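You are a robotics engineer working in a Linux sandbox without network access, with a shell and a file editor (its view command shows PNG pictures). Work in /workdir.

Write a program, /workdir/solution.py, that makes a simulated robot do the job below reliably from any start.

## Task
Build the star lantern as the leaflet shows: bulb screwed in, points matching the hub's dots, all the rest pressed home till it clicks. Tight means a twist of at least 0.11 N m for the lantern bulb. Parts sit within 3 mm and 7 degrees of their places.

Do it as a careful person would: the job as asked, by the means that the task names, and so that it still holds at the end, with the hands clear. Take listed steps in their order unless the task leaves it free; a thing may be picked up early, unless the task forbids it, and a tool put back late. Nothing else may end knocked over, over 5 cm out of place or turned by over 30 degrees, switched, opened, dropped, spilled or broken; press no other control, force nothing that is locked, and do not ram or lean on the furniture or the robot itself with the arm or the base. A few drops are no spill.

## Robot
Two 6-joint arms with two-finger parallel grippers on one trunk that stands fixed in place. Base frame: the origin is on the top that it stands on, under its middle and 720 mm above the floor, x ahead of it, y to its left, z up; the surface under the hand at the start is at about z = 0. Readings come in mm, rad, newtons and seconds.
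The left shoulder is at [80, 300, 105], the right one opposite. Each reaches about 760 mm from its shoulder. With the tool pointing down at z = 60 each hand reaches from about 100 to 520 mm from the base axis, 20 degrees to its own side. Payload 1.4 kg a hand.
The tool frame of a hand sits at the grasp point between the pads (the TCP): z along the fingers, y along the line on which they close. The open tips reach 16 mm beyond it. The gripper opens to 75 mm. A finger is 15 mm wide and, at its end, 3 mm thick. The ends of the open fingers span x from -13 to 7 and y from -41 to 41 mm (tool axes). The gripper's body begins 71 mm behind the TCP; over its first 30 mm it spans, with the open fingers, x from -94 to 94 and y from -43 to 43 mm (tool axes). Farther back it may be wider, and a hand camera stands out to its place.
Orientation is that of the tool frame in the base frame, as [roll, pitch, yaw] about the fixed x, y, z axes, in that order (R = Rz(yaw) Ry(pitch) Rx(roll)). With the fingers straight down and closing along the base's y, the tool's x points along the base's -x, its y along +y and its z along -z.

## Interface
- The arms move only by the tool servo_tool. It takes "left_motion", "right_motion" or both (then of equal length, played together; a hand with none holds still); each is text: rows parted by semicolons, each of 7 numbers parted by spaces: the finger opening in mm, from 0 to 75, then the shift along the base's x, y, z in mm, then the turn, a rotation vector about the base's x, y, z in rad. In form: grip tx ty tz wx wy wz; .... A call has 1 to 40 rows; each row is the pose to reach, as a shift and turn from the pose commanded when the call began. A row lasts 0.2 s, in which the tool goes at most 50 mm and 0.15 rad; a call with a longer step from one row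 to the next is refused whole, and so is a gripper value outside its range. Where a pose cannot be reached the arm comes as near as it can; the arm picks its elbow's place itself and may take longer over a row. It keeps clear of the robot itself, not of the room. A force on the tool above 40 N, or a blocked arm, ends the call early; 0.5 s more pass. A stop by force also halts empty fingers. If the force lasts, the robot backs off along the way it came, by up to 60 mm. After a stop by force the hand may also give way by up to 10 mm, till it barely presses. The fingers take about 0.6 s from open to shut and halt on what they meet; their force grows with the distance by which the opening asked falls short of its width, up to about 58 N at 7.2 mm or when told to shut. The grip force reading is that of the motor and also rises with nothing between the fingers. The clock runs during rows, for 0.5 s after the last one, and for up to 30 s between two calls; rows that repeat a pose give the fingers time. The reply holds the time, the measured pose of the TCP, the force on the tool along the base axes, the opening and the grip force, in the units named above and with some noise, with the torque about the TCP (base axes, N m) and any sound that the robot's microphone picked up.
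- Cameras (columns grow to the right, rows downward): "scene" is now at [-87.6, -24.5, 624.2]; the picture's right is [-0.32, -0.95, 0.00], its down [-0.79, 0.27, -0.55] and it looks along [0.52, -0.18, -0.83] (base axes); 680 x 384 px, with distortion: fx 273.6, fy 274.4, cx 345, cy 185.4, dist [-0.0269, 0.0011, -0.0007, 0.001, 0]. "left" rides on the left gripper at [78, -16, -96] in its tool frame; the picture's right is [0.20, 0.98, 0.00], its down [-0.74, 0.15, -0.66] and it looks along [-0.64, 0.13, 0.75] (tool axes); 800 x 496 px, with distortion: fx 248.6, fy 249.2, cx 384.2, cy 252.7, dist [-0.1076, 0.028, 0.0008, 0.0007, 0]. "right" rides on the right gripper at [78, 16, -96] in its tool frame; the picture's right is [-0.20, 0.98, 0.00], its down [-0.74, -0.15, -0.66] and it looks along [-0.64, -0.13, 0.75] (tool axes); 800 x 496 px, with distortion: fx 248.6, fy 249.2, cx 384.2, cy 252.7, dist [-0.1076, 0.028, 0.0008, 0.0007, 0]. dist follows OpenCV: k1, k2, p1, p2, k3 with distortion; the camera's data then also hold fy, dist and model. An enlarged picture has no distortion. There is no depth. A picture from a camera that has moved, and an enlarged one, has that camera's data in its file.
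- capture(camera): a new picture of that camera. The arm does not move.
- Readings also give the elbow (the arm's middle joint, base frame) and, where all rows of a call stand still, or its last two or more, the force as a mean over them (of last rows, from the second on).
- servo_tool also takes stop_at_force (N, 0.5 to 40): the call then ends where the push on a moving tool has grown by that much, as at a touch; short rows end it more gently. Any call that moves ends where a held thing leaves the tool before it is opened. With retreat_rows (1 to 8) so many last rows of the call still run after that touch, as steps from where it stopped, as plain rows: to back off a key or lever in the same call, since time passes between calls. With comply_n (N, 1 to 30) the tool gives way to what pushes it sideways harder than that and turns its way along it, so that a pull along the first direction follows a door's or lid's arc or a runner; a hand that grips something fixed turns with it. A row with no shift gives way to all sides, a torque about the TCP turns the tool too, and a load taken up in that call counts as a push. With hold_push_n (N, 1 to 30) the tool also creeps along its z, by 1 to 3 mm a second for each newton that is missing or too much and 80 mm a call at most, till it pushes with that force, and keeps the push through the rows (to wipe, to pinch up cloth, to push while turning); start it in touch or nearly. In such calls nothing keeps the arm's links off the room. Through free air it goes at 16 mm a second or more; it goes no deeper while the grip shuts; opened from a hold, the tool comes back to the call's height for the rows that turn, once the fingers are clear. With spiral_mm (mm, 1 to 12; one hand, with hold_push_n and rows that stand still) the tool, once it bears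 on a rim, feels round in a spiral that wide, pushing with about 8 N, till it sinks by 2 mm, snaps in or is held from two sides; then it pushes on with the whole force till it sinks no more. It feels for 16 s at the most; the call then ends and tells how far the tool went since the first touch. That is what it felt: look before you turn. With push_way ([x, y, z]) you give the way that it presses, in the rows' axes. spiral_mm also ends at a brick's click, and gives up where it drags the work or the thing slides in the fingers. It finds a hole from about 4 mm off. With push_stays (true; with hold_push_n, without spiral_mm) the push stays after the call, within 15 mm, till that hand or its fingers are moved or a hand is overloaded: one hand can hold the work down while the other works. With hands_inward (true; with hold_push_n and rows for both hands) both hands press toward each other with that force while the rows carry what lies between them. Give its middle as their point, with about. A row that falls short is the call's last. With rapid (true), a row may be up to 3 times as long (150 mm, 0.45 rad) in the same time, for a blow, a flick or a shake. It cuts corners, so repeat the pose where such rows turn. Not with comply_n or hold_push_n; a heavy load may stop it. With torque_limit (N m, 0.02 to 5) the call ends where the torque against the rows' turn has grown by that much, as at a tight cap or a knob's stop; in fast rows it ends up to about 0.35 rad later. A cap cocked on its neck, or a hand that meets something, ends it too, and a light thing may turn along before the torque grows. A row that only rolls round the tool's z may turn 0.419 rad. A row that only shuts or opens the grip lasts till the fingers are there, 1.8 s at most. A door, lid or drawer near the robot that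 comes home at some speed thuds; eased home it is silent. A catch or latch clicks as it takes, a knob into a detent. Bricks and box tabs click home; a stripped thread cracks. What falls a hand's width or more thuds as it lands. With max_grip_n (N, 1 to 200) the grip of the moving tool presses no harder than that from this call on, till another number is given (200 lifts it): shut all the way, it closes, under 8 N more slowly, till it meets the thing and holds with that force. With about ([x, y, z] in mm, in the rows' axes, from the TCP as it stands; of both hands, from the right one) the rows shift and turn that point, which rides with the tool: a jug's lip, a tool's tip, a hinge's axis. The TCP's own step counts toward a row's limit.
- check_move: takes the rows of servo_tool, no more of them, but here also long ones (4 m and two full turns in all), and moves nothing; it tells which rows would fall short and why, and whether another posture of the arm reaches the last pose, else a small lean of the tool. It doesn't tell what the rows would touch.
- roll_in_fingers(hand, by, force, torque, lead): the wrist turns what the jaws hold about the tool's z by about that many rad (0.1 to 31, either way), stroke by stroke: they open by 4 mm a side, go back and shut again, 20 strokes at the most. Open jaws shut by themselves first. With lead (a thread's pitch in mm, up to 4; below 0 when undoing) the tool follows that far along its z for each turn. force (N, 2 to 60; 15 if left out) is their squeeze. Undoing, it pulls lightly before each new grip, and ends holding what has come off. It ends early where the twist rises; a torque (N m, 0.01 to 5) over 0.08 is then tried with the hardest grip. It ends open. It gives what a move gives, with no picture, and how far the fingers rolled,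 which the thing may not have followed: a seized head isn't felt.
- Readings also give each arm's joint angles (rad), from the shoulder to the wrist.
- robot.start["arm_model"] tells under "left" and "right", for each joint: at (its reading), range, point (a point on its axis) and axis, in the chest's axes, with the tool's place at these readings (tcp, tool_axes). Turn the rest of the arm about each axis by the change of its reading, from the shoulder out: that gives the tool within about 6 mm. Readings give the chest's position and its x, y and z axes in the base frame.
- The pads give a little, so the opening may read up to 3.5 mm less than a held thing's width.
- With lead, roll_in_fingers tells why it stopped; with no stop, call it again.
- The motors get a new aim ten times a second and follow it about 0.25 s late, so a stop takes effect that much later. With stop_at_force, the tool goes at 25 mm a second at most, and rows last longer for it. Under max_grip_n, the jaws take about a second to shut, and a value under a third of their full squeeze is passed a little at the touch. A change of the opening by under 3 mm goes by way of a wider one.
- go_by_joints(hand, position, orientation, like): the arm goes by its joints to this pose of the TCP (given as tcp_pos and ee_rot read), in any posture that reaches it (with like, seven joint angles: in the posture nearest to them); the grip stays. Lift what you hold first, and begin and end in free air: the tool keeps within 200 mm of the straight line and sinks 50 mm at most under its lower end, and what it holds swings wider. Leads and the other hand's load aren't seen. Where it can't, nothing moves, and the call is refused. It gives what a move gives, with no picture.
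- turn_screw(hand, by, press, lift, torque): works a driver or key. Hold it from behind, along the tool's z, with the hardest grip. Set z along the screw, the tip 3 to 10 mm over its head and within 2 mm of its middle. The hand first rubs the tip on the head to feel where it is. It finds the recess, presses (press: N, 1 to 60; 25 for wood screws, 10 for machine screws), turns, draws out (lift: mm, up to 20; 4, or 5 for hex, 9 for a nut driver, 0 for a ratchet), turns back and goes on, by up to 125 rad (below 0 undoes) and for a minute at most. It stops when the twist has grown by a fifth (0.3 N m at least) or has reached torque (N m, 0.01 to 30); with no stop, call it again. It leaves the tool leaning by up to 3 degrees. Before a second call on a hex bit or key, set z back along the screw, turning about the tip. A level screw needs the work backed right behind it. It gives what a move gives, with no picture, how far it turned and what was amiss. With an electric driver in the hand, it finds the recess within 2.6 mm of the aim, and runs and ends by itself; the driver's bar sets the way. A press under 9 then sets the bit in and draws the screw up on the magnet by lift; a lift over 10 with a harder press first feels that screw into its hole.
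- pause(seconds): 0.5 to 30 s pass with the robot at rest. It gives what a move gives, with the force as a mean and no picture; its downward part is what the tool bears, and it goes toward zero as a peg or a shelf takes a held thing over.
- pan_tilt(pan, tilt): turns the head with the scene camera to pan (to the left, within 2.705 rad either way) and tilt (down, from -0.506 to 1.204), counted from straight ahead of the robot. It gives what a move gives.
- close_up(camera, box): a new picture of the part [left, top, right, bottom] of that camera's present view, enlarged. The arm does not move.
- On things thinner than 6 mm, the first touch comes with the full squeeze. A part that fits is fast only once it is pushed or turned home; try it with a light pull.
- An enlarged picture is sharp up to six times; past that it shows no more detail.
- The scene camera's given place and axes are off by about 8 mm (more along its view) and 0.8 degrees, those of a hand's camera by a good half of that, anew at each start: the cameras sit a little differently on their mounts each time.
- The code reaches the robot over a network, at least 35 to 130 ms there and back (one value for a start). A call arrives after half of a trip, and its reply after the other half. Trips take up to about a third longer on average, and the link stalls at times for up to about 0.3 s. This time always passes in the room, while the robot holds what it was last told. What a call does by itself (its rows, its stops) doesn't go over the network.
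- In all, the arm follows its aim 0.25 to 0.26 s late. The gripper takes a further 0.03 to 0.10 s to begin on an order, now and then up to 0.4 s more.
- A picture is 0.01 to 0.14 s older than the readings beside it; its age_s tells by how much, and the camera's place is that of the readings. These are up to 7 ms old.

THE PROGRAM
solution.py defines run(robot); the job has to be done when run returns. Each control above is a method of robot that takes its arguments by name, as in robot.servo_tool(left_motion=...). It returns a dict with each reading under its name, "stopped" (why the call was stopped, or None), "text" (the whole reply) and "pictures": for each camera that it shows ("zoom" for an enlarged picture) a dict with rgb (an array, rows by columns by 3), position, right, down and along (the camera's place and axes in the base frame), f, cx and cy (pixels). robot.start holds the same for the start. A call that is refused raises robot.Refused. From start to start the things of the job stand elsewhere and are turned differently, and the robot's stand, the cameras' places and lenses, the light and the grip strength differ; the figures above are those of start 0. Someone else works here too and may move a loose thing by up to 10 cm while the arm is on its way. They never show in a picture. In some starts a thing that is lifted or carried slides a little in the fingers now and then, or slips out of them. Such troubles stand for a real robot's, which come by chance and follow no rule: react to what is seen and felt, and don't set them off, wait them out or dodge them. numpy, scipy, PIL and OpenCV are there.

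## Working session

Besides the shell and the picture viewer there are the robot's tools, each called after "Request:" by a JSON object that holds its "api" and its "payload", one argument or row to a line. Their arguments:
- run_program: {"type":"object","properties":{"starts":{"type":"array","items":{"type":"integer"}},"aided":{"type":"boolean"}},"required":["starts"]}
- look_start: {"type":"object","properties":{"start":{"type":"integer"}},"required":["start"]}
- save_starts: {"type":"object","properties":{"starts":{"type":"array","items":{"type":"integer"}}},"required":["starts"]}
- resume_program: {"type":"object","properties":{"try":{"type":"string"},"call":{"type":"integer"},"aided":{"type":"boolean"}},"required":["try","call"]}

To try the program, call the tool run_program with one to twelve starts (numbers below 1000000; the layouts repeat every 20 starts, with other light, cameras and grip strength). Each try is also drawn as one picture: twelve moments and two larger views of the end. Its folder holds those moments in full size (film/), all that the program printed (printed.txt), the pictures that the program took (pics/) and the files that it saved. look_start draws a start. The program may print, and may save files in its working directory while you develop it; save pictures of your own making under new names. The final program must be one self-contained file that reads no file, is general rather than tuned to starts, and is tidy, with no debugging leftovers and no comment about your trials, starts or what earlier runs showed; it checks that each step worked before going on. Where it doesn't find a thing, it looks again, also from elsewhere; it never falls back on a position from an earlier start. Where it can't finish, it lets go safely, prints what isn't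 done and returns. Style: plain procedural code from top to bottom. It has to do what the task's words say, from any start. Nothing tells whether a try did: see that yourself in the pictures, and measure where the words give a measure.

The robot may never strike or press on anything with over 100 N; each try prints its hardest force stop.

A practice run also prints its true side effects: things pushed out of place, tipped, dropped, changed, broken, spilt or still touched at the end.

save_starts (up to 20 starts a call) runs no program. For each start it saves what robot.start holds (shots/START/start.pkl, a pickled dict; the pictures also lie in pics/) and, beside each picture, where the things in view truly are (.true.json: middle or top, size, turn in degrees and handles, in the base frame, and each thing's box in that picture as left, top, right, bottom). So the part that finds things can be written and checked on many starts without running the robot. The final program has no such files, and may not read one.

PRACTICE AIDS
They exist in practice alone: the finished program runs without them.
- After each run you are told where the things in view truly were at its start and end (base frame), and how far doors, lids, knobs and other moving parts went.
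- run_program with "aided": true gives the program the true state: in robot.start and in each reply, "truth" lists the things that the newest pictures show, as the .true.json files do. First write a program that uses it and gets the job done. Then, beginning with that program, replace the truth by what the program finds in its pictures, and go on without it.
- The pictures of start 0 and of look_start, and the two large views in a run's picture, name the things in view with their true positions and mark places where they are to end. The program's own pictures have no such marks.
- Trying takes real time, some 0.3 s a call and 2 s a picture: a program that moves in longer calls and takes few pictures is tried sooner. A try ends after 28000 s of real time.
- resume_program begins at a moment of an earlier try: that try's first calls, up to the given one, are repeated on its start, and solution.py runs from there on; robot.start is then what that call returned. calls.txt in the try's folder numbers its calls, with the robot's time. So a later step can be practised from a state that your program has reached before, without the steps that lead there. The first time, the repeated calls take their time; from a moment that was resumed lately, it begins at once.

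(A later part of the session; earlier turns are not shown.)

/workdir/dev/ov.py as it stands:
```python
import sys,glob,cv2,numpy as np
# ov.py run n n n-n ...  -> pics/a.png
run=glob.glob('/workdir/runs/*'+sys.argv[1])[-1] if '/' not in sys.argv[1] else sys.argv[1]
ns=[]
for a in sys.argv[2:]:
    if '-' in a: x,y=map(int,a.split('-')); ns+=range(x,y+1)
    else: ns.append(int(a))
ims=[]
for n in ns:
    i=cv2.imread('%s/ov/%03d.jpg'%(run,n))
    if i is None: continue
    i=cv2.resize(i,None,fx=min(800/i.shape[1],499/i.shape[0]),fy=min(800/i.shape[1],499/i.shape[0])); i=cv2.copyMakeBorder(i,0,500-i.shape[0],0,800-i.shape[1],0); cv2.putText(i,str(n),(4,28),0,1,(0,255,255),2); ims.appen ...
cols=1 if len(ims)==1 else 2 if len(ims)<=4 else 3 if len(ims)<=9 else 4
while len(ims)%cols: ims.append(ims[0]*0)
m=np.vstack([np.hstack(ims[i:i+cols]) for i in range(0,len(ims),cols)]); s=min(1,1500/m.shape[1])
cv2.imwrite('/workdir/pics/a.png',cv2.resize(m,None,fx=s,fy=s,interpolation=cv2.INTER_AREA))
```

```bash
cd /workdir/dev; cat e_find.py c_vis.py
```

```text
from d_arm import *
# ---------------------------------------------------------------- finding things

KEY_COLOUR = {"hub": WHITE, "dome": WHITE, "ring": GOLD, "red point": RED, "green point": GREEN, "yellow point": GOLD,
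              "tassel": PINK, "loop": GOLD, "battery": BLUE, "bulb": WHITE}
BLOB_SIZE = {"hub": 36, "dome": 26, "ring": 32, "red point": 17, "green point": 17, "yellow point": 17, "tassel": 9,
             "loop": 8, "battery": 5, "bulb": 7}
WAYS = {kind: ways_to_lie(kind) for kind in MESH}


def middle_of(kind, pose):
    return apply(pose, MIDDLE[kind])


def ground_at(job, place, margin=0):
    local = apply(inv(hub_pose(job["cal"])), place)
    return BOARD_TOP * (((abs(local[..., 0] - 2) < 160 + margin) & (abs(local[..., 1]) < 380 + margin)) | (not job["hub_found"]))


def height_over_ground(job, kind, pose):
    """How high a part seems to float. Near the board's edge it gets the benefit of the doubt."""
    points = apply(pose, MESH[kind]["points"])
    least, most = [(points[:, 2] - ground_at(job, points, margin)).min() - on_stand(job, kind, middle_of(kind, pose)) for margin in (5, -5)]
    return float(np.clip(0, least, most))


def settled(job, part):
    """A loose part's pose without the few mm by which the camera saw it above or under the ground."""
    return shift(z=-np.clip(height_over_ground(job, part["kind"], part["pose"]), -10, 5)) @ part["pose"]


def unspun(kind, old, pose):
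    """A new pose of a part, without the turn about its own axis that a fit may have given a round one."""
    pose = pose.copy()
    if kind in ROUND and angle(old[:3, 2], pose[:3, 2]) < 45:
        pose[:3, :3] = frame(turn=turn_between(old[:3, 2], pose[:3, 2]))[:3, :3] @ old[:3, :3]
    return pose


def on_stand(job, kind, place):
    return 16.0 * (kind == "loop" and norm(apply(inv(hub_pose(job["cal"])), place)[:2] - [-107, -330]) < 30)


def placed_meshes(job, but=None):
    """Meshes and poses (base frame) of the hub and of the known parts that no hand holds."""
    things = [(MESH[part["kind"]], pose_of(job, part)) for part in job["parts"] if part is not but and part["state"] != "held"]
    return things + [(HUB, hub_pose(job["cal"]))] * job["hub_found"]


def pose_of(job, part):
    """A loose part's pose is kept in the base frame, a held one's in the tool's and a mounted one's in the hub's."""
    if part["state"] == "held":
        return tool(job, part["hand"]) @ part["pose"]
    return hub_pose(job["cal"]) @ part["pose"] if part["state"] == "mounted" else part["pose"]


def robot_cover(job, view):
    """What hides things in a view: a hand camera's own fingers, or the arms in the head's picture."""
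    if view["camera"] != "scene":
        return [(finger_mesh(gap(job, view["camera"])), tool(job, view["camera"]))]
    links = []
    for hand in HANDS:
        T = read_pose(job["reading"], hand)
        chain = [shoulder(hand) * [1, 1, 0], shoulder(hand), np.array(job["reading"][hand + "_elbow"]), apply(T, -WRIST_TO_TOOL),
                 apply(T, [-44, 0, -60])]
        links += [(lathe([(0, -20), (32, -10), (32, norm(b - a) + 10), (0, norm(b - a) + 20)], DARK, n=8), frame(a, turn_between(UP, b - a)))
                  for a, b in zip(chain, chain[1:])]
    return links


def refit(view, mesh, pose, mm, degrees, covers=(), reaches=(14, 7, 4), axes=np.eye(4), about=(0, 0, 0), prior=None):
    """Fits a mesh, beginning at a pose (base frame). mm and degrees tell how far its point `about` may be off that pose,
    or off the prior, along the axes."""
    to_camera = inv(view["pose"])
    prior = pose if prior is None else prior
    R = axes[:3, :3].T @ prior[:3, :3]
    A = np.block([[R, R @ np.cross(np.eye(3), about).T], [np.zeros((3, 3)), R]])
    T, quality, known = fit_pose(view, mesh, to_camera @ pose, A.T @ spread(mm, degrees) @ A, reaches,
                                 [(other, to_camera @ U) for other, U in covers], to_camera @ prior)
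    dbg_fit(view, mesh, T, covers, quality)
    return view["pose"] @ T, quality, known


def match(view, kind, poses, reach, covers=(), level=True):
    """Slides the part's coloured outline, in each of the poses, over the picture by up to reach mm.
    Gives scores and poses, the best first. With level the poses keep their height, else their distance."""
    local = apply(inv(view["pose"]), middle_of(kind, poses[0]))
    if local[2] < 20:
        return []
    step, half = RADIUS[kind] / 26, 34
    pad = math.ceil(reach / step)
    aim = frame(turn=turn_between([0, 0, 1], local))
    f = norm(local) / step
    small, wide = [dict(f=f, centre=np.full(2, n - 0.5), size=np.full(2, 2 * n)) for n in (half, half + pad)]
    grid = np.arange(2 * (half + pad)) - (half + pad - 0.5)
    path = pixels(view, apply(aim, np.stack([*np.meshgrid(grid, grid), np.full((len(grid),) * 2, f)], -1))).astype(np.float32)
    to_camera = inv(view["pose"] @ aim)
    seen = ((path >= 0) & (path < view["size"])).all(-1)
    for other, U in covers:
        seen &= paint(wide, other, to_camera @ U, 1) == 0
    mesh = MESH[kind]
    if "point" in kind:
        mesh = dict(mesh, colour=np.full(len(mesh["colour"]), KEY_COLOUR[kind]))
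    maps = {colour: np.where(seen, read_at(view["maps"][colour], path), np.float32(0.3))
            for colour in np.unique(mesh["colour"]) if colour not in (DARK, METAL)}
    results = []
    for pose in poses:
        labels = paint(small, mesh, to_camera @ pose, 1)
        rim = (cv2.dilate(labels, np.ones((7, 7), np.uint8)) > 0) & (labels == 0)
        areas = {colour: max(1, np.count_nonzero(labels == colour)) for colour in maps}
        total = sum(area ** 0.7 for area in areas.values())
        score = sum(cv2.matchTemplate(maps[colour], ((labels == colour) / area - rim / max(1, rim.sum())).astype(np.float32),
                                      cv2.TM_CCORR) * area ** 0.7 / total for colour, area in areas.items())
        row, column = np.unravel_index(score.argmax(), score.shape)
        middle, eye = middle_of(kind, pose), view["pose"][:3, 3]
        ray = apply(inv(to_camera), apply(to_camera, middle) + np.array([column - pad, row - pad, 0]) * step) - eye
        if level and ray[2] < -1:
            ray *= (middle[2] - eye[2]) / ray[2]
        results.append((float(score.max()), shift(*(eye + ray - middle)) @ pose))
    return sorted(results, key=lambda result: -result[0])


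def laid_at(job, kind, place):
    """For each attitude, the poses in which a part may lie at a place."""
    base = shift(place[0], place[1], ground_at(job, place) + on_stand(job, kind, place))
    return [[base @ way for way in ways] for ways in WAYS[kind]]


def fit_resting(job, view, kind, pose, covers, reaches=(14, 7, 4), lateral=8.0):
    """Fits a part that rests on the table or the board, and settles it there along the line of sight."""
    upright = kind in ("bulb", "battery", "tassel") and abs(pose[2, 0 if kind == "tassel" else 2]) > 0.9
    degrees = (1.5, 1.5, 20) if upright or kind == "hub" else (8, 8, 20)
    axes = np.eye(4)
    if kind == "tassel" and not upright:
        axes, degrees = spin("z", yaw_of(pose)), (25, 5, 20)
    pose, quality, known = refit(view, EDGES[kind], pose, (lateral, lateral, 2.5), degrees, covers, reaches, axes, MIDDLE[kind])
    ray = middle_of(kind, pose) - view["pose"][:3, 3]
    drop = np.clip(height_over_ground(job, kind, pose), -30, 30)
    if view["camera"] != "scene":
        drop *= 0.5 * math.exp(-(drop / 8) ** 2)
    return shift(*ray * drop / max(-ray[2], 0.3 * norm(ray))) @ pose, quality, known


def recognise(job, view, kind, place, reach, but=None):
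    """Looks for a part that lies anyhow within reach of a place. Gives how sure that is, and the pose."""
    covers = robot_cover(job, view)
    expected = [[but["pose"]]] if but and norm(middle_of(kind, but["pose"]) - place) < 1 else []
    groups = [match(view, kind, poses, reach, covers) for poses in laid_at(job, kind, place)]
    if not all(groups):
        return 0.0, None
    top, found = max((group[0] for group in groups), key=lambda guess: guess[0])
    found = middle_of(kind, found)
    if abs(ground_at(job, found) - ground_at(job, place)) > 1:
        groups += [match(view, kind, poses, 15, covers) for poses in laid_at(job, kind, found)]
    pixel = view["f"] / norm(np.asarray(place) - view["pose"][:3, 3])
    reaches = [int(np.clip(pixel * RADIUS[kind] * share, least, 30)) for share, least in ((0.2, 6), (0.1, 5), (0.03, 4))]
    near = [(mesh, U) for mesh, U in placed_meshes(job, but) if 25 < norm(U[:3, 3] - place) < 120]
    best = 0.0, None
    if kind == "battery":  # its colour alone doesn't tell which way it points
        groups.append([(score, pose @ shift(z=20) @ spin("x", 180)) for score, pose in groups[-1]])
    for group in [match(view, kind, poses, reach, covers) for poses in expected] + groups:
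        for score, pose in group[:4 if kind == "hub" else 2]:
            if score > max(0.3, top - 0.2, group[0][0] - 0.1) and norm(middle_of(kind, pose) - found) < 25:
                pose, quality, _ = fit_resting(job, view, kind, pose, covers + near, reaches)
                score = max([0.0] + [score for score, _ in match(view, kind, [pose], 1, covers)])
                sure = math.sqrt(quality * score) - 0.04 * (kind in ROUND and pose[2, 2] < 0.5)
                dbg_note("   guess", kind, "score %.2f quality %.2f sure %.2f" % (score, quality, sure), middle_of(kind, pose).round(1), pose[2, :3].round(2))
                if sure > best[0]:
                    best = sure, pose
    return best


def likely_places(job, view, kind, but=None):
    """Where the picture has unexplained patches of the part's colour and size."""
    spacing = max(2.0, BLOB_SIZE[kind] / 4)
    xs, ys = np.meshgrid(np.arange(-40, 780, spacing), np.arange(-800, 800, spacing), indexing="ij")
    grid = np.stack([xs, ys, np.full(xs.shape, 6 + MIDDLE[kind][2])], -1)
    local = apply(inv(view["pose"]), grid)
    taken = np.zeros(view["size"][::-1], np.uint8)
    for mesh, U in placed_meshes(job, but) + robot_cover(job, view) + [(LEAFLET_SHEET, hub_pose(job["cal"]))] * job["hub_found"]:
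        paint(view, mesh, inv(view["pose"]) @ U, 1, taken)
    colour = view["maps"][KEY_COLOUR[kind]] * (cv2.dilate(taken, np.ones((5, 5), np.uint8)) == 0)
    path = pixels(view, local)
    inside = ((path >= 0) & (path < view["size"])).all(-1) & (local[..., 2] > 20)
    top = read_at(colour, path) * inside
    near, far = [cv2.GaussianBlur(top, (0, 0), k * BLOB_SIZE[kind] / spacing) for k in (0.7, 1.6)]
    strength = near - far
    peaks = (strength >= cv2.dilate(strength, np.ones((7, 7)))) & (strength > 0.12)
    return [place for place in grid[peaks][np.argsort(-strength[peaks])] if open_ground(job, place)][:8]


def open_ground(job, place):
    """Whether a part can lie at this place."""
    x, y, _ = apply(inv(hub_pose(job["cal"])), place)
    taken = x > FAR_WALL or abs(y) > SIDE_WALL or any(x0 + 8 < x and y0 + 8 < y < y1 - 8 for x0, y0, y1 in (LEAFLET, SHIRT))
    return not (job["hub_found"] and taken) and 55 < min(math.dist(place[:2], shoulder(hand)[:2]) for hand in HANDS) < 700


def missing(job, kind):
    return sum(step == kind for step, _ in STEPS) - sum(part["kind"] == kind for part in job["parts"])


def doubles(job, kind, place, but=None):
    """The known parts of a kind that lie so near a place that a part seen there is taken to be one of them."""
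    return [part for part in job["parts"] if part is not but and part["kind"] == kind and part["state"] != "held" and
            norm(middle_of(kind, pose_of(job, part)) - place) < np.clip(0.8 * RADIUS[kind], 22, 35)]


def find_in(job, view, kind, but=None):
    """Parts of a kind in a view that are not known yet, each checked in an enlarged picture."""
    guesses = [match(view, kind, sum(laid_at(job, kind, place), [])[::3 if kind == "tassel" else 1], 0.5 * RADIUS[kind] + 5,
                     robot_cover(job, view)) for place in likely_places(job, view, kind, but)]
    for score, pose in sorted((guess[0] for guess in guesses if guess), key=lambda guess: -guess[0])[:4]:
        place = middle_of(kind, pose)
        mirage = any(sort == kind and norm(other - place) < 15 for sort, other in job["mirages"])
        if score < 0.4 or doubles(job, kind, place, but) or (mirage and norm(place - view["pose"][:3, 3]) > 300):
            continue
        close = look(job, view["camera"], place, RADIUS[kind] + 15)
        sure, pose = recognise(job, close, kind, place, 12, but) if close else (0, None)
        if sure > 0.5 and open_ground(job, middle_of(kind, pose)) and not doubles(job, kind, middle_of(kind, pose), but):
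            yield pose


def take_stock(job, view):
    for kind in KEY_COLOUR:
        if view and missing(job, kind) > 0:
            for pose in find_in(job, view, kind):
                job["parts"].append(dict(kind=kind, pose=pose, state="loose"))
                if not missing(job, kind):
                    break
from a_geo import *
# ---------------------------------------------------------------- pictures

def ramp(v, zero, one):
    return np.clip((v - np.float32(zero)) / np.float32(one - zero), 0, 1)


def colour_maps(rgb):
    """How well each pixel fits each colour of the kit, from 0 to 1."""
    rgb = cv2.GaussianBlur(rgb, (0, 0), 0.8)
    (red, green, blue), (hue, sat, val) = cv2.split(rgb), cv2.split(cv2.cvtColor(rgb, cv2.COLOR_RGB2HSV))
    hue = np.where(hue > 290, hue - 360, hue)
    lit = ramp(val, 10, 25)

    def band(a, b, c, d, pale, full):
        return ramp(hue, a, b) * ramp(hue, d, c) * ramp(sat, pale, full) * lit

    maps = np.ones((10,) + hue.shape, np.float32)
    maps[GOLD] = band(26, 34, 56, 66, 0.58, 0.72)
    maps[RED] = band(-14, -8, 12, 22, 0.45, 0.62)
    maps[GREEN] = band(62, 85, 170, 190, 0.14, 0.28)
    maps[WHITE] = ramp(sat, 0.45, 0.35) * ramp(val, 70, 110) * (1 - band(60, 75, 170, 190, 0.12, 0.22))
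    maps[PINK] = band(-50, -38, -14, -8, 0.35, 0.5)
    maps[BLUE] = ramp((blue - green) / (blue + green + 10), 0.02, 0.07) * ramp(blue / (red + 1), 0.68, 0.85)
    maps[DARK] = ramp(val, 110, 60)
    maps[METAL] = ramp(sat, 0.7, 0.45)
    maps[WOOD] = band(12, 22, 38, 46, 0.25, 0.38) * ramp(sat, 0.74, 0.62)
    return maps


def make_view(picture):
    rgb = picture["rgb"].astype(np.float32)
    log = np.log(cv2.GaussianBlur(rgb, (0, 0), 0.9) + 14)
    grey = log.mean(2, keepdims=True)
    return dict(f=picture["f"], centre=np.array([picture["cx"], picture["cy"]]), rgb=picture["rgb"],
                size=np.array(rgb.shape[1::-1]), tone=2 * log - 1.3 * grey, maps=colour_maps(rgb))


def pixels(view, points):
    """Pixels of points that are given in the camera's frame."""
    return view["centre"] + view["f"] * points[..., :2] / np.maximum(points[..., 2:], 5)


def facing(points, quads):
    corners = points[quads]
    normals = unit(np.cross(corners[:, 2] - corners[:, 0], corners[:, 3] - corners[:, 1]))
    return normals, np.einsum("ij,ij->i", normals, corners.mean(1)) < -1e-6


def hidden(spots, points, quads, margin):
    """Which spots lie behind one of the quads (all in the camera's frame)."""
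    quads = quads[facing(points, quads)[1] & (points[quads, 2].min(1) > 5)]
    if not len(quads) or not len(spots):
        return np.zeros(len(spots), bool)
    flat, aim = points[:, :2] / np.maximum(points[:, 2:], 5), spots[:, :2] / spots[:, 2:]
    low, high = flat[quads].min(1), flat[quads].max(1)
    i, j = np.nonzero((aim[:, None, 0] >= low[:, 0]) & (aim[:, None, 0] <= high[:, 0]) &
                      (aim[:, None, 1] >= low[:, 1]) & (aim[:, None, 1] <= high[:, 1]))
    covered = np.zeros(len(spots), bool)
    for corners in ([0, 1, 2], [0, 2, 3]):
        tri = quads[j][:, corners]
        d = flat[tri] - aim[i, None]
        e = np.roll(d, -1, 1)
        w = np.roll(d[..., 0] * e[..., 1] - d[..., 1] * e[..., 0], -1, 1)
        total = w.sum(1)
        inside = (w <= 0).all(1) & (total < -1e-12)
        depth = total[inside] / (w[inside] / points[tri[inside], 2]).sum(1)
        covered[i[inside][depth < spots[i[inside], 2] - margin]] = True
    return covered


def outline(view, mesh, T, covers=(), count=420):
    """Spots on the visible edges of a mesh at T (camera frame), with their normals in the picture and the colours
    to be expected on either side."""
    points = apply(T, mesh["points"])
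    normals, front = facing(points, mesh["quads"])
    a, b, left, right = mesh["edges"].T
    colour = mesh["colour"]
    bent = np.einsum("ij,ij->i", normals[left], normals[right]) < 0.87
    rim = front[left] != front[right]
    sight = -unit(points[a])
    open_ = np.minimum(np.einsum("ij,ij->i", normals[left], sight), np.einsum("ij,ij->i", normals[right], sight)) > 0.1
    crease = open_ & mesh["crease"] & (bent | (colour[left] != colour[right]))
    real = np.abs(normals).sum(1) > 0.5
    at = pixels(view, points)
    shown = ((np.maximum(at[a], at[b]) > 0) & (np.minimum(at[a], at[b]) < view["size"])).all(1)
    used = np.flatnonzero((rim | crease) & real[left] & real[right] & shown & (np.minimum(points[a, 2], points[b, 2]) > 10))
    span = at[b[used]] - at[a[used]]
    ends = np.cumsum(np.linalg.norm(span, axis=1))
    marks = np.arange(1.0, ends[-1], max(3.0, ends[-1] / (1.5 * count))) if len(used) else np.zeros(0)
    k = np.searchsorted(ends, marks)
    edge, part = used[k], 1 - (ends[k] - marks) / np.linalg.norm(span[k], axis=1)
    spots = points[a[edge]] * (1 - part[:, None]) + points[b[edge]] * part[:, None]
    normal = unit(span[k]) @ [[0, -1], [1, 0]]
    inner, outer = np.where(front[left[edge]], colour[left[edge]], ANY), np.where(front[right[edge]], colour[right[edge]], ANY)
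    flip = ~front[left[edge]]
    inner, outer, normal[flip] = np.where(flip, outer, inner), np.where(flip, ANY, outer), -normal[flip]
    place = pixels(view, spots)
    keep = ((place > 3) & (place < view["size"] - 4)).all(1)
    aside = np.c_[normal, np.zeros(len(spots))] * spots[:, 2:] / view["f"]
    keep[keep] = ~hidden((spots - aside * rim[edge, None])[keep], points, mesh["quads"], 0.6)
    for other, U in covers:
        for side in (-4, 4):
            keep[keep] = ~hidden((spots + side * aside)[keep], apply(U, other["points"]), other["quads"], 0.0)
    return dict(spots=apply(inv(T), spots[keep]), normal=normal[keep], inner=inner[keep], outer=outer[keep],
                edge=edge[keep], part=part[keep], share=keep.mean() if len(keep) else 0.0)


def read_at(image, places):
    places = places.astype(np.float32)
    return cv2.remap(image, places[..., 0], places[..., 1], cv2.INTER_LINEAR, borderMode=cv2.BORDER_REPLICATE)


def edge_candidates(view, line, T, reach):
    """Along each spot's normal: where the picture has edges, and how well their colours fit."""
    place, normal = pixels(view, apply(T, line["spots"])), line["normal"]
    steps = np.arange(-reach - 3, reach + 4)
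    path = place[:, None] + steps[None, :, None] * normal[:, None]
    side = (normal @ [[0, 1], [-1, 0]])[:, None] * 1.5
    tone = (read_at(view["tone"], path) + read_at(view["tone"], path + side) + read_at(view["tone"], path - side)) / 3
    slope = np.linalg.norm(tone[:, 2:] - tone[:, :-2], axis=2)
    before, here, after = slope[:, 1:-3], slope[:, 2:-2], slope[:, 3:-1]
    offset = steps[3:-3] + np.clip(0.5 * (before - after) / np.minimum(before - 2 * here + after, -1e-6), -0.5, 0.5)
    fit = np.ones(here.shape, np.float32)
    for colour in np.unique(np.r_[line["inner"], line["outer"]]):
        rows = (line["inner"] == colour) | (line["outer"] == colour)
        if colour != ANY:
            seen = read_at(view["maps"][colour], path[rows])
            inside, outside = np.maximum(seen[:, 6:], seen[:, 5:-1]), np.maximum(seen[:, :-6], seen[:, 1:-5])
            is_in, is_out = (line["inner"][rows] == colour)[:, None], (line["outer"][rows] == colour)[:, None]
            fit[rows] *= np.where(is_in, 0.08 + 0.92 * inside, 1) * np.where(is_out, 0.08 + 0.92 * outside, 1)
            if colour not in (DARK, METAL):
                fit[rows] *= np.where(is_in & ~is_out, 1 - 0.5 * seen[:, :-6], 1)
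    worth = np.where((here > before) & (here >= after), ramp(here, 0.012, 0.09) * (0.7 + 0.3 * ramp(here, 0.1, 0.4)), 0)
    return place, offset, worth * fit


def pick_edges(offset, worth, now, width):
    score = worth * np.exp(-0.5 * ((offset - now[:, None]) / width) ** 2)
    rows, best = np.arange(len(now)), score.argmax(1)
    return offset[rows, best] - now, score[rows, best]


def fit_pose(view, mesh, T, stiff=None, reaches=(14, 7, 4), covers=(), prior=None):
    """Moves T (camera frame) till the mesh's edges lie on the picture's. stiff is the information matrix that ties
    it to the prior, for a shift and turn in the prior's axes. Gives the pose, the share of edges found and the
    information matrix of the picture alone."""
    prior = T if prior is None else prior
    stiff = spread(30, 20) if stiff is None else stiff
    quality, known = 0.0, np.zeros((6, 6))
    for reach in reaches:
        line = outline(view, mesh, T, covers)
        if len(line["spots"]) < 12:
            return T, 0.0, np.zeros((6, 6))
        place, offset, worth = edge_candidates(view, line, T, reach)
        for width in np.geomspace(0.7 * reach, max(1.0, 0.22 * reach), 5):
            points = apply(T, line["spots"])
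            miss, weight = pick_edges(offset, worth, ((pixels(view, points) - place) * line["normal"]).sum(1), width)
            pull = np.c_[line["normal"], -(line["normal"] * points[:, :2]).sum(1) / points[:, 2]] * view["f"] / points[:, 2:]
            pull = pull @ T[:3, :3]
            J = np.c_[pull, np.cross(line["spots"], pull)]
            weight = weight * min(1.0, 60 / len(weight)) / max(1.0, 0.5 * width) ** 2
            known = J.T @ (J * weight[:, None])
            off = inv(prior) @ T
            step = np.linalg.solve(known + stiff, J.T @ (weight * miss) - stiff @ np.r_[off[:3, 3], turn_of(off)])
            T = T @ frame(step[:3], step[3:])
        now = ((pixels(view, apply(T, line["spots"])) - place) * line["normal"]).sum(1)
        quality = float(pick_edges(offset, worth, now, 1.6)[1].mean())
    return T, quality, known


def spread(mm, degrees):
    return np.diag(1 / np.r_[np.broadcast_to(mm, 3), np.radians(np.broadcast_to(degrees, 3))] ** 2)


def paint(view, mesh, T, scale, canvas=None):
    """The mesh at T (camera frame) as a picture of colour numbers."""
    if canvas is None:
        canvas = np.zeros(np.round(view["size"][::-1] * scale).astype(int), np.uint8)
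    points = apply(T, mesh["points"])
    shown = np.flatnonzero(facing(points, mesh["quads"])[1] & (points[mesh["quads"], 2].min(1) > 5))
    corners = np.round(((pixels(view, points) + 0.5) * scale - 0.5) * 8).astype(np.int32)[mesh["quads"]]
    for i in shown[np.argsort(-points[mesh["quads"][shown], 2].mean(1))]:
        cv2.fillConvexPoly(canvas, corners[i], int(mesh["colour"][i]), shift=3)
    return canvas
```

```bash
cd /workdir/dev; cat rep.sh seg.sh r edit.py lv.py t_plan.py; ls /workdir /workdir/runs 2>/dev/null | head -120
```

```text
#!/bin/bash
# rep.sh RUN : one line per start
for d in /workdir/runs/$1_start*; do echo "== $(basename $d) $(grep -E 'END' $d/log.txt | cut -c1-60) $(grep MISSING $d/log.txt | cut -d']' -f1,2 | cut -c1-80)"; awk '/PLAN/{p++} /LOST/{l++} /touch/{t++} /STEP/{printf "%s%s:%s/p%d/t%d%s ", substr($5,1,4), ($0 ~ /False/ ? "-FAIL" : ""), $NF, p, t, (l? "/LOST" l : ""); p=0;t=0;l=0} /Traceback/{printf "CRASH "} END{print ""}' $d/log.txt; done
#!/bin/bash
# seg.sh RUN_start STEPNO(1-13) [pattern to drop] [lines]
awk -v n=$2 '/CHECKPOINT/ && !/hover/{k++} k==n' /workdir/runs/$1/log.txt | grep -vE "${3:-guess|moved|held|star |carrier}" | cut -c1-${5:-150} | head -${4:-40}
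#!/bin/bash
cd /workdir/dev; cat > _t.py; python3 _t.py "$@"
def sub(f,a,b):
    t=open(f).read(); assert t.count(a)==1,(f,a,t.count(a)); open(f,'w').write(t.replace(a,b))
def between(f,a,b,new):
    t=open(f).read(); i=t.index(a); j=t.index(b,i) if b else len(t); open(f,'w').write(t[:i]+new+t[j:])
import pickle,glob,builtins
for n in 'dbg_fit dbg_reading dbg_view dbg_state_of dbg_checkpoint dbg_skip'.split(): setattr(builtins,n,lambda *a:None)
builtins.dbg_note=lambda *a:print('   ',*a)
from h_main import *
from dbg import draw,sheet
np.set_printoptions(suppress=True,linewidth=200,precision=2)
def views(run):
    d=glob.glob('/workdir/runs/*'+run)[-1]; V=pickle.load(open(d+'/views.pkl','rb')); V=[v for i,v in enumerate(V) if not (i>2 and all(u['n']<0 for u in V[i-3:i+1]))]; F=sorted(glob.glob(d+'/pics/*zoom*.png'),key=lambda f:int(f.split('/')[-1].split('_')[0]))
    for v,f in zip(V,F): v['file']=f
    if len(F)!=len(V): print('pics',len(F),'views',len(V),[(v.get('calls'),v.get('file','')[-14:]) for v in V[:3]+V[60:63]])
    return {v['n']:v for v in V}
def load(v):
    rgb=cv2.imread(v['file'])[...,::-1].copy()
    return pickle.loads(v['state']),dict(v,**make_view(dict(rgb=rgb,f=v['f'],cx=v['centre'][0],cy=v['centre'][1])))
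import time,builtins,sys,pickle
from f_plan import *
from truth import things
NAME={'red star point':'red point','yellow star point':'yellow point','green star point':'green point','lantern bulb':'bulb','short battery':'battery','locking ring':'ring','lantern dome':'dome','tassel':'tassel','hanging loop':'loop'}
def world(s,sign=1):
    L=things(s%20); b=np.array([t for t in L if t['name']=='hanging loop'][0]['centre'])+[109,330,0]
    cal=np.zeros(41); cal[HUB_PLACE]=b[0]-2,b[1],0
    if s>=20:
        rng=np.random.default_rng(s); sign=rng.choice([-1,1])
        for h in HANDS: cal[OFFSET[h]]=np.radians(rng.normal(size=6)*[1,1.3,1.3,2,2,2])
    job=dict(cal=cal,parts=[],hub_found=True,failures=[],left={},right={})
    for t in L:
        if t['name'] in NAME:
            k=NAME[t['name']]; tilt=t['tilt']; A=spin('z',t['yaw']+90)
            if k=='tassel': A=A@spin('y',-5)@spin('x',sign*tilt*(tilt>8))
            elif tilt>60: A=A@spin('y',90)
            c=t['centre']; T=shift(c[0],c[1],0)@resting(k,A); T=shift(z=-height_over_ground(job,k,T))@T
            job['parts'].append(dict(kind=k,pose=T,state='loose',truth=t))
    for h in HANDS: job[h]['parking']=choose_parking(job,h)
    return job
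def say(pl): return '%s%.0f%s'%(pl['pick']['hand'][0],pl['cost'],'' if pl['mounts'] else '*')
if __name__=='__main__':
  for s in map(int,sys.argv[1:]):
    job=world(s); t=time.time(); out=[]
    for kind,seat in STEPS:
        for p in job['parts']:
            if p['state']=='loose' and in_the_way(job,p,kind,seat):
                pl=plan(job,p,dict(STEPS)[p['kind']],True); out.append('ASIDE:%s:%s'%(p['kind'][:3],pl and say(pl)))
                if pl: p['pose']=pl['put']['part']@pl['put']['hold']@inv(pl['pick']['hold'])
        c=[p for p in job['parts'] if p['kind']==kind and p['state']=='loose']
        if not c: out.append(kind[:3]+':?'); continue
        P=[(plan(job,p,seat),p) for p in c]; pl,p=min(P,key=lambda x:x[0]['cost'] if x[0] else 1e9)
        out.append('%s:%s'%(kind[:3],say(pl)+(str(pl['pick']['key'][1:]).replace(' ','') if kind=='tassel' else '') if pl else 'NONE'+str((p['truth']['centre'],p['truth']['yaw'],p['truth']['tilt']))))
        p.update(state='mounted',pose=seat)
    print(s,job['cal'][38:40],' '.join(out),'%.0fs'%(time.time()-t),flush=True)
/workdir:
dev
pics
runs
shots
solution.py
start0

/workdir/runs:
002_start1
003_start1
004_start1
005_start0
005_start2
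005_start4
006_start4
007_start0
007_start2
007_start8
008_start12
009_start18
009_start2
009_start4
010_start10
010_start18
010_start4
011_start1
011_start5
012_start0
012_start18
012_start4
012_start5
013_start10
013_start15
013_start18
013_start4
013_start9
014_start0
014_start1
014_start16
014_start19
014_start2
014_start4
014_start6
014_start7
015_start1
016_start0
016_start11
016_start16
016_start19
016_start2
016_start3
016_start4
016_start5
016_start6
016_start7
016_start8
016_start9
017_start0
017_start11
017_start13
017_start16
017_start17
017_start2
017_start3
017_start4
017_start7
017_start8
018_start16
018_start2
018_start4
019_start0
019_start1
019_start11
019_start13
019_start16
019_start2
019_start3
019_start4
019_start5
019_start6
019_start7
019_start8
020_start10
020_start12
020_start14
020_start15
020_start17
020_start18
020_start19
020_start21
020_start26
020_start28
020_start36
020_start9
021_start19
022_start3
023_start14
023_start17
023_start21
023_start26
023_start36
023_start40
023_start43
023_start45
023_start51
023_start55
023_start62
023_start9
024_start14
025_start14
025_start26
025_start34
025_start46
025_start54
025_start6
```

```bash
cd /workdir/dev; nproc; cp -r /workdir/dev/*.py /tmp/ 2>/dev/null; mkdir -p old3; cp a_geo.py b_kit.py c_vis.py d_arm.py e_find.py f_plan.py g_skills.py g2_mount.py h_main.py hooks.py old3/; ./rep.sh 023; ./rep.sh 020; grep -h LOST /workdir/runs/02[0-5]*/log.txt | head -20
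```

```text
2
== 023_start14 [441 594s p144] END real 1249 [92 94s p56] MISSING [
bulb:168s/p2/t1 batt:46s/p1/t1 batt:65s/p2/t1 red:33s/p1/t1 yell:34s/p1/t1 yell:67s/p2/t1 gree:33s/p1/t1 gree-FAIL:52s/p20/t0 
== 023_start17 [591 777s p207] END real 1728 [116 126s p65] MISSING [
bulb:168s/p1/t1 batt:31s/p1/t1 batt:32s/p1/t1 red:63s/p2/t1 yell:34s/p1/t1 yell:57s/p2/t1 gree:39s/p1/t1 gree:48s/p2/t1 ring:31s/p1/t1 dome:31s/p1/t1 tass:38s/p1/t1 tass:46s/p2/t1 loop:28s/p1/t1 
== 023_start21 [645 852s p213] END real 1892 [67 69s p41] MISSING [
bulb:163s/p1/t1 batt:35s/p1/t1 batt:42s/p1/t1 red:57s/p2/t1 yell:37s/p1/t1 yell:61s/p2/t1 gree:54s/p2/t1 gree:100s/p3/t1 ring:34s/p1/t1 dome:39s/p2/t1 tass:42s/p1/t1 tass:88s/p2/t1 loop:28s/p1/t1 
== 023_start26 [621 774s p249] END real 1603 [114 116s p70] MISSING [
bulb:184s/p1/t1 batt:33s/p1/t1 batt:42s/p1/t1 red:101s/p3/t1 yell:54s/p2/t1 yell-FAIL:244s/p7/t0 
== 023_start36 [669 856s p212] END real 1928 [57 59s p35] MISSING [
bulb:162s/p1/t1 batt:30s/p1/t1 batt:233s/p10/t1 red:59s/p2/t1 yell:42s/p1/t1 yell:44s/p1/t1 gree:34s/p1/t1 gree:41s/p1/t1 ring:27s/p1/t1 dome:32s/p1/t1 tass:29s/p1/t1 tass:34s/p1/t1 loop:28s/p1/t1 
== 023_start40 [712 936s p237] END real 2067 [57 57s p39] MISSING [
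bulb:174s/p1/t1 batt:32s/p1/t1 batt:30s/p1/t1 red:97s/p4/t1 yell:36s/p1/t1 yell:75s/p2/t1 gree:34s/p1/t1 gree:70s/p2/t1 ring:26s/p1/t1 dome:31s/p1/t1 tass:181s/p2/t8 tass:62s/p2/t1 loop:27s/p1/t1 
== 023_start43 [609 783s p207] END real 1870 [53 54s p33] MISSING [
bulb:164s/p1/t1 batt:33s/p1/t1 batt:30s/p1/t1 red:32s/p1/t1 yell:36s/p1/t1 yell:45s/p1/t1 gree:31s/p1/t1 gree:74s/p2/t1 ring:32s/p1/t1 dome:33s/p2/t1 tass:38s/p1/t1 tass:148s/p2/t5 loop:29s/p1/t1 
== 023_start45 [657 916s p224] END real 2048 [116 138s p65] MISSING [
bulb:174s/p1/t1 batt:34s/p1/t1 batt:33s/p1/t1 red:84s/p3/t1 yell:34s/p1/t1 yell:33s/p1/t1 gree:94s/p3/t1 gree:71s/p2/t1 ring:30s/p1/t1 dome:36s/p1/t1 tass:73s/p2/t1 tass:46s/p1/t1 loop:30s/p1/t1 
== 023_start51 [731 999s p237] END real 2090 [100 119s p54] MISSING [
bulb:161s/p1/t1 batt:30s/p1/t1 batt:32s/p1/t1 red:69s/p2/t1 yell:37s/p1/t1 yell:62s/p2/t1 gree:35s/p1/t1 gree:38s/p1/t1 ring:28s/p1/t1 dome:29s/p1/t1 tass:65s/p2/t1 tass:263s/p10/t1 loop:28s/p1/t1 
== 023_start55 [616 855s p202] END real 1859 [101 120s p59] MISSING [
bulb:168s/p1/t1 batt:29s/p1/t1 batt:79s/p5/t1 red:77s/p2/t1 yell:46s/p1/t1 yell:72s/p2/t1 gree:37s/p1/t1 gree:78s/p2/t1 ring:30s/p1/t1 dome:29s/p1/t1 tass:28s/p1/t1 tass:30s/p1/t1 loop:28s/p1/t1 
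== 023_start62 [545 767s p179] END real 1712 [54 54s p35] MISSING [
bulb:161s/p1/t1 batt:31s/p1/t1 batt:33s/p1/t1 red:36s/p1/t1 yell:35s/p2/t1 yell:31s/p1/t1 gree:32s/p1/t1 gree:34s/p1/t1 ring:35s/p1/t1 dome:36s/p1/t1 tass:144s/p5/t1 tass:68s/p2/t1 loop:34s/p1/t1 
== 023_start9 [606 771s p204] END real 1779 [91 98s p52] MISSING [
bulb:184s/p2/t1 batt:30s/p1/t1 batt:36s/p1/t1 red:69s/p2/t1 yell:38s/p1/t1 yell:53s/p2/t1 gree:28s/p1/t1 gree:62s/p2/t1 ring:38s/p1/t1 dome:30s/p1/t1 tass:29s/p1/t1 tass:44s/p1/t1 loop:29s/p1/t1 
== 020_start10 [742 1030s p253] END real 2134 [97 130s p54] MISSING [
bulb:166s/p1/t1 batt:28s/p1/t1 batt:35s/p1/t1 red:39s/p1/t1 yell:34s/p1/t1 yell:74s/p3/t1 gree:29s/p1/t1 gree:55s/p2/t1 ring:35s/p1/t1 dome:31s/p1/t1 tass:42s/p1/t1 tass:243s/p9/t1 loop:84s/p4/t1 
== 020_start12 [608 821s p200] END real 1765 [58 62s p39] MISSING [
bulb:171s/p1/t1 batt:32s/p1/t1 batt:41s/p1/t1 red:31s/p1/t1 yell:72s/p2/t1 yell:41s/p1/t1 gree:34s/p1/t1 gree:84s/p3/t1 ring:43s/p2/t1 dome:34s/p1/t1 tass:71s/p2/t1 tass:73s/p3/t1 loop:27s/p1/t1 
== 020_start14 [123 140s p67] END real 349 [92 101s p55] MISSING [
bulb-FAIL:35s/p2/t1 
== 020_start15 [623 824s p210] END real 1752 [110 130s p64] MISSING [
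bulb:162s/p1/t1 batt:32s/p1/t1 batt:43s/p1/t1 red:66s/p2/t1 yell:38s/p1/t1 yell:66s/p2/t1 gree:39s/p1/t1 gree:71s/p2/t1 ring:28s/p1/t1 dome:45s/p2/t1 tass:28s/p1/t1 tass:43s/p1/t1 loop:29s/p1/t1 
== 020_start17 [340 302s p225] END real 789 [115 134s p65] MISSING [
bulb-FAIL:169s/p1/t1 
== 020_start18 [607 826s p193] END real 1841 [73 77s p46] MISSING [
bulb:174s/p1/t1 batt:33s/p1/t1 batt:33s/p1/t1 red:67s/p1/t3 yell:33s/p1/t1 yell:41s/p1/t1 gree:37s/p1/t1 gree:129s/p5/t1 ring:30s/p1/t1 dome:33s/p1/t1 tass:46s/p1/t1 tass:51s/p1/t1 loop:39s/p1/t1 
== 020_start19 [731 998s p242] END real 2256 [60 62s p42] MISSING [
bulb:176s/p1/t1 batt:50s/p1/t2 batt:36s/p2/t1 red:58s/p2/t1 yell:38s/p1/t1 yell:41s/p1/t1 gree:42s/p1/t1 gree:67s/p2/t1 ring:30s/p1/t1 dome:35s/p1/t1 tass:146s/p1/t6 tass:184s/p8/t1 loop:31s/p1/t1 
== 020_start21 [799 1073s p251] END real 2124 [69 75s p41] MISSING [
bulb:165s/p1/t1 batt:38s/p1/t1 batt:36s/p1/t1 red:202s/p16/t1 yell:83s/p3/t1/LOST1 yell:95s/p3/t2 gree:34s/p1/t1 gree:94s/p3/t1 ring:31s/p1/t1 dome:35s/p1/t1 tass:43s/p1/t1 tass:110s/p3/t1 loop:29s/p1/t1 
== 020_start26 [125 143s p78] END real 354 [115 123s p73] MISSING [
bulb-FAIL:15s/p4/t0 
== 020_start28 [719 1012s p255] END real 2226 [119 150s p66] MISSING [
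bulb:207s/p1/t3 batt:34s/p1/t1 batt:47s/p1/t2 red:42s/p1/t1 yell:34s/p1/t1 yell:72s/p2/t1 gree:59s/p1/t2 gree:74s/p2/t1 ring:30s/p1/t1 dome:34s/p1/t1 tass:36s/p1/t1 tass:150s/p3/t6/LOST1 loop:40s/p2/t1 
== 020_start36 [646 824s p205] END real 1752 [58 63s p35] MISSING [
bulb:160s/p1/t1 batt:33s/p1/t1 batt:159s/p8/t1 red:66s/p2/t1 yell:37s/p1/t1 yell:44s/p1/t1 gree:37s/p1/t1 gree:70s/p3/t1 ring:28s/p1/t1 dome:30s/p1/t1 tass:31s/p2/t1 tass:33s/p1/t1 loop:28s/p1/t1 
== 020_start9 [794 953s p353] END real 1845 [95 106s p54] MISSING [
bulb:180s/p2/t1 batt:30s/p1/t1 batt-FAIL:633s/p20/t7 
[374 528s p115] LOST yellow point 14.1
[607 870s p213] LOST tassel 3.9
```

```bash
cd /workdir/dev; ./seg.sh 023_start40 11 'guess|moved|star |carrier' 90 170
```

```text
[488 662s p157] CHECKPOINT tassel real 1381
[488 662s p157] PLAN tassel right (13.7, 0, 180, 12) 16 9.1 True [276. -34.  25.] [0. 0. 1.]
[491 677s p158] seen from above tassel [-2.2 -9.7  1.3] [-1.2 -0.5 -0.1] 4.993955912018979 0
[493 679s p159] approach 13 quality 0.78 off [-0.7 -1.3  1.2]
[495 680s p160] approach 0 quality 0.78 off [-0.8 -0.3 -1. ]
[496 682s p160] gripped tassel 13.1 26.2
[498 683s p161] held tassel 0.79 [ 0.  -0.   1.2] [0.4 3.3 0.2]
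[500 686s p162] held tassel 0.68 [0. 0. 0.] [-0.  0.  0.]
[500 686s p162] CHECKPOINT hover tassel real 1429
[502 687s p163] held tassel 0.66 [0. 0. 0.] [0. 0. 0.]
[506 691s p164] held tassel 0.67 [-0.  0. -0.] [-0.  0.  0.]
[506 691s p164]   >> tassel touch [-1.1 -1.9  9.2] [-1.8 11.4  0.5] [-0.99 -0.15 -0.  ] 12
[508 696s p165] held tassel 0.65 [0. 0. 0.] [-0.  0.  0.]
[508 696s p165]   >> tassel felt in [4.1 3.3 0.9] [ 1.1  2.1 -0.1]
[511 698s p166] LIFT [-2.6 -2.2  5.2] [0.66, 0.66, 0.65] [-0.7  0.1  2.1]
[514 700s p167] held tassel 0.67 [0. 0. 0.] [ 0.  0. -0.]
[518 704s p168] held tassel 0.67 [-0.  0.  0.] [-0. -0.  0.]
[518 704s p168]   >> tassel touch [1.1 0.4 8.1] [12.2  1.1  0.4] [-0.15  0.99 -0.  ] 12
[520 708s p169] held tassel 0.64 [-0.  0.  0.] [-0. -0.  0.]
[520 708s p169]   >> tassel felt in [ 2.  -4.4  0.6] [ 2.3  0.4 -0.4]
[523 711s p170] LIFT [-0.3 -1.   7.1] [0.59, 0.58, 0.61] [ 0.2 -0.2  2.2]
[525 712s p171] held tassel 0.68 [-0.1 -0.1  0.2] [0.5 2.4 0.5]
[527 714s p172] held tassel 0.69 [ 0. -0.  0.] [-0.  0.  0.]
[531 718s p173] held tassel 0.67 [-0.  0.  0.] [ 0. -0.  0.]
[531 718s p173]   >> tassel touch [0.2 3.5 3.8] [-2.4 12.   0. ] [-0.99 -0.15 -0.  ] 12
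[533 722s p174] held tassel 0.72 [ 0. -0.  0.] [-0. -0.  0.]
[533 722s p174]   >> tassel felt in [0.6 5.1 0.5] [ 0.4  1.6 -0.3]
[536 725s p175] LIFT [-0.4 -1.5  6.9] [0.64, 0.63, 0.63] [-0.1 -0.6  2.4]
[539 727s p176] held tassel 0.69 [0. 0. 0.] [-0.  0.  0.]
[543 731s p177] held tassel 0.71 [0. 0. 0.] [ 0. -0. -0.]
[543 731s p177]   >> tassel touch [-0.2 -2.9  4.1] [12.1  1.  -0. ] [-0.15  0.99 -0.  ] 12
[545 735s p178] held tassel 0.70 [-0. -0.  0.] [ 0.  0. -0.]
[545 735s p178]   >> tassel felt in [-0.1 -5.5  0.9] [ 2.   0.2 -0.2]
[548 738s p179] LIFT [-0.4 -0.5  6.9] [0.58, 0.58, 0.55] [0.3 0.8 2.4]
[550 739s p180] held tassel 0.69 [-0.1  0.1  0.2] [ 0.   0.2 -0. ]
[552 741s p181] held tassel 0.69 [-0.  0. -0.] [-0. -0.  0.]
[556 745s p182] held tassel 0.69 [-0.  0.  0.] [ 0.  0. -0.]
[556 745s p182]   >> tassel touch [-2.2 -0.2  3.8] [-1.9 11.5  0.1] [-0.99 -0.15 -0.  ] 12
[558 749s p183] held tassel 0.70 [ 0.  0. -0.] [-0. -0.  0.]
[558 749s p183]   >> tassel felt in [2.  2.4 0.1] [ 0.2  2.2 -0.5]
[560 754s p184] held tassel 0.70 [ 0.  0. -0.] [ 0.  0. -0.]
[560 754s p184]   >> tassel wiggled [ 2.3  1.9 -0.5] [ 0.5 -0.6  1. ]
[562 755s p185] held tassel 0.69 [ 0.  0. -0.] [ 0. -0. -0.]
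[564 757s p186] held tassel 0.72 [ 0.  0. -0.] [-0. -0. -0.]
[564 757s p186] socket [-1.5  1.5] [-6.3 -2.5]
[567 759s p187] LIFT [-0.9 -0.6  7.6] [0.61, 0.6, 0.6] [0.1 0.6 0.7]
[570 762s p188] held tassel 0.70 [ 0.  0. -0.] [-0. -0. -0.]
[574 766s p189] held tassel 0.70 [-0.  0. -0.] [-0.  0. -0.]
[574 766s p189]   >> tassel touch [-2.   0.7  1.8] [12.1  1.5 -0.1] [-0.15  0.99 -0.  ] 12
[576 770s p190] held tassel 0.69 [ 0.  0. -0.] [-0. -0.  0.]
[576 770s p190]   >> tassel felt in [ 2.5  0.9 -0.3] [ 1.2 -0.   0.4]
[578 775s p191] held tassel 0.69 [ 0.  0. -0.] [-0. -0.  0.]
[578 775s p191]   >> tassel wiggled [ 4.   1.2 -0.3] [-0.2  0.5 -0.3]
[580 776s p192] held tassel 0.70 [ 0.  0. -0.] [-0. -0.  0.]
[582 778s p193] held tassel 0.70 [ 0. -0. -0.] [-0. -0.  0.]
[582 778s p193] socket [-2.3  3.1] [-10.5  -2.9]
[585 780s p194] LIFT [-0.  -0.8  7. ] [0.58, 0.57, 0.59] [0.2 1.  0.4]
[587 782s p195] held tassel 0.69 [ 0. -0.  0.] [-0.1 -0.4 -0. ]
[589 783s p196] held tassel 0.69 [-0.  0.  0.] [-0. -0.  0.]
[593 787s p197] held tassel 0.68 [ 0.  0. -0.] [-0.  0.  0.]
[593 787s p197]   >> tassel touch [-2.7 -2.4  4.3] [-1.9 11.9 -0.4] [-0.99 -0.15 -0.  ] 12
[595 792s p198] held tassel 0.68 [-0.  0.  0.] [-0.  0.  0.]
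[595 792s p198]   >> tassel felt in [4.2 0.4 0.2] [ 0.5  2.  -0.5]
[597 793s p199] held tassel 0.72 [-0.  0. -0.] [-0.  0.  0.]
[599 795s p200] held tassel 0.70 [ 0.  0. -0.] [-0.  0.  0.]
[599 795s p200] socket [0.5 7.4] [-9.4 -0.5]
[602 797s p201] LIFT [ 0.2 -0.5  8.3] [0.61, 0.63, 0.53] [0.4 0.8 0.9]
[611 809s p202] PLAN tassel right (13.7, 0, 180, 0) 8 8.8 True [276. -34.  25.] [0. 0. 1.]
[613 818s p203] seen from above tassel [ 0.7 -0.8  0.6] [-0.4 -0.3  0.2] 2.619604748838404 0
[615 820s p204] approach 13 quality 0.69 off [ 0.3 -0.4  0.3]
[617 821s p205] approach 0 quality 0.69 off [-0.1 -0.9  0.5]
[618 823s p205] gripped tassel 13.8 28.8
[620 824s p206] held tassel 0.68 [-0.7  0.3  0.7] [-3.2  0.4  0.6]
[622 827s p207] held tassel 0.67 [ 0. -0.  0.] [ 0. -0.  0.]
[622 827s p207] CHECKPOINT hover tassel real 1847
[624 828s p208] held tassel 0.63 [ 0.  0. -0.] [-0. -0.  0.]
[628 832s p209] held tassel 0.64 [-0.  0.  0.] [ 0. -0. -0.]
[628 832s p209]   >> tassel touch [-2.2 -0.2  0.5] [-2.  11.9  0.2] [-0.98 -0.17 -0.01] 12
[630 837s p210] held tassel 0.65 [-0.  0.  0.] [-0.  0.  0.]
[630 837s p210]   >> tassel felt in [-0.4  0.4 -5.7] [-0.2  0.7 -0.5]
[631 837s p210] TEXT None heard: snap [0.1, -0.7, -0.5] [3.1, 2.2, 3.5]
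[631 838s p210]   >> tassel press 3 clicks 1 [-0.6  0.8 -6.7] [-0.6  0.3 -0.1]
[636 843s p211] RESULT tassel 0.69 0.68 [ 0.5 -0.1 -0.3] [ 1.2 -0.4  0.3]
[636 843s p211] STEP tassel True 181s
```

```bash
cd /workdir/dev; python3 ov.py 023_start40 162 163 164 165 168 169 173 174 208 209 210 211
```

```text
(no output)
```

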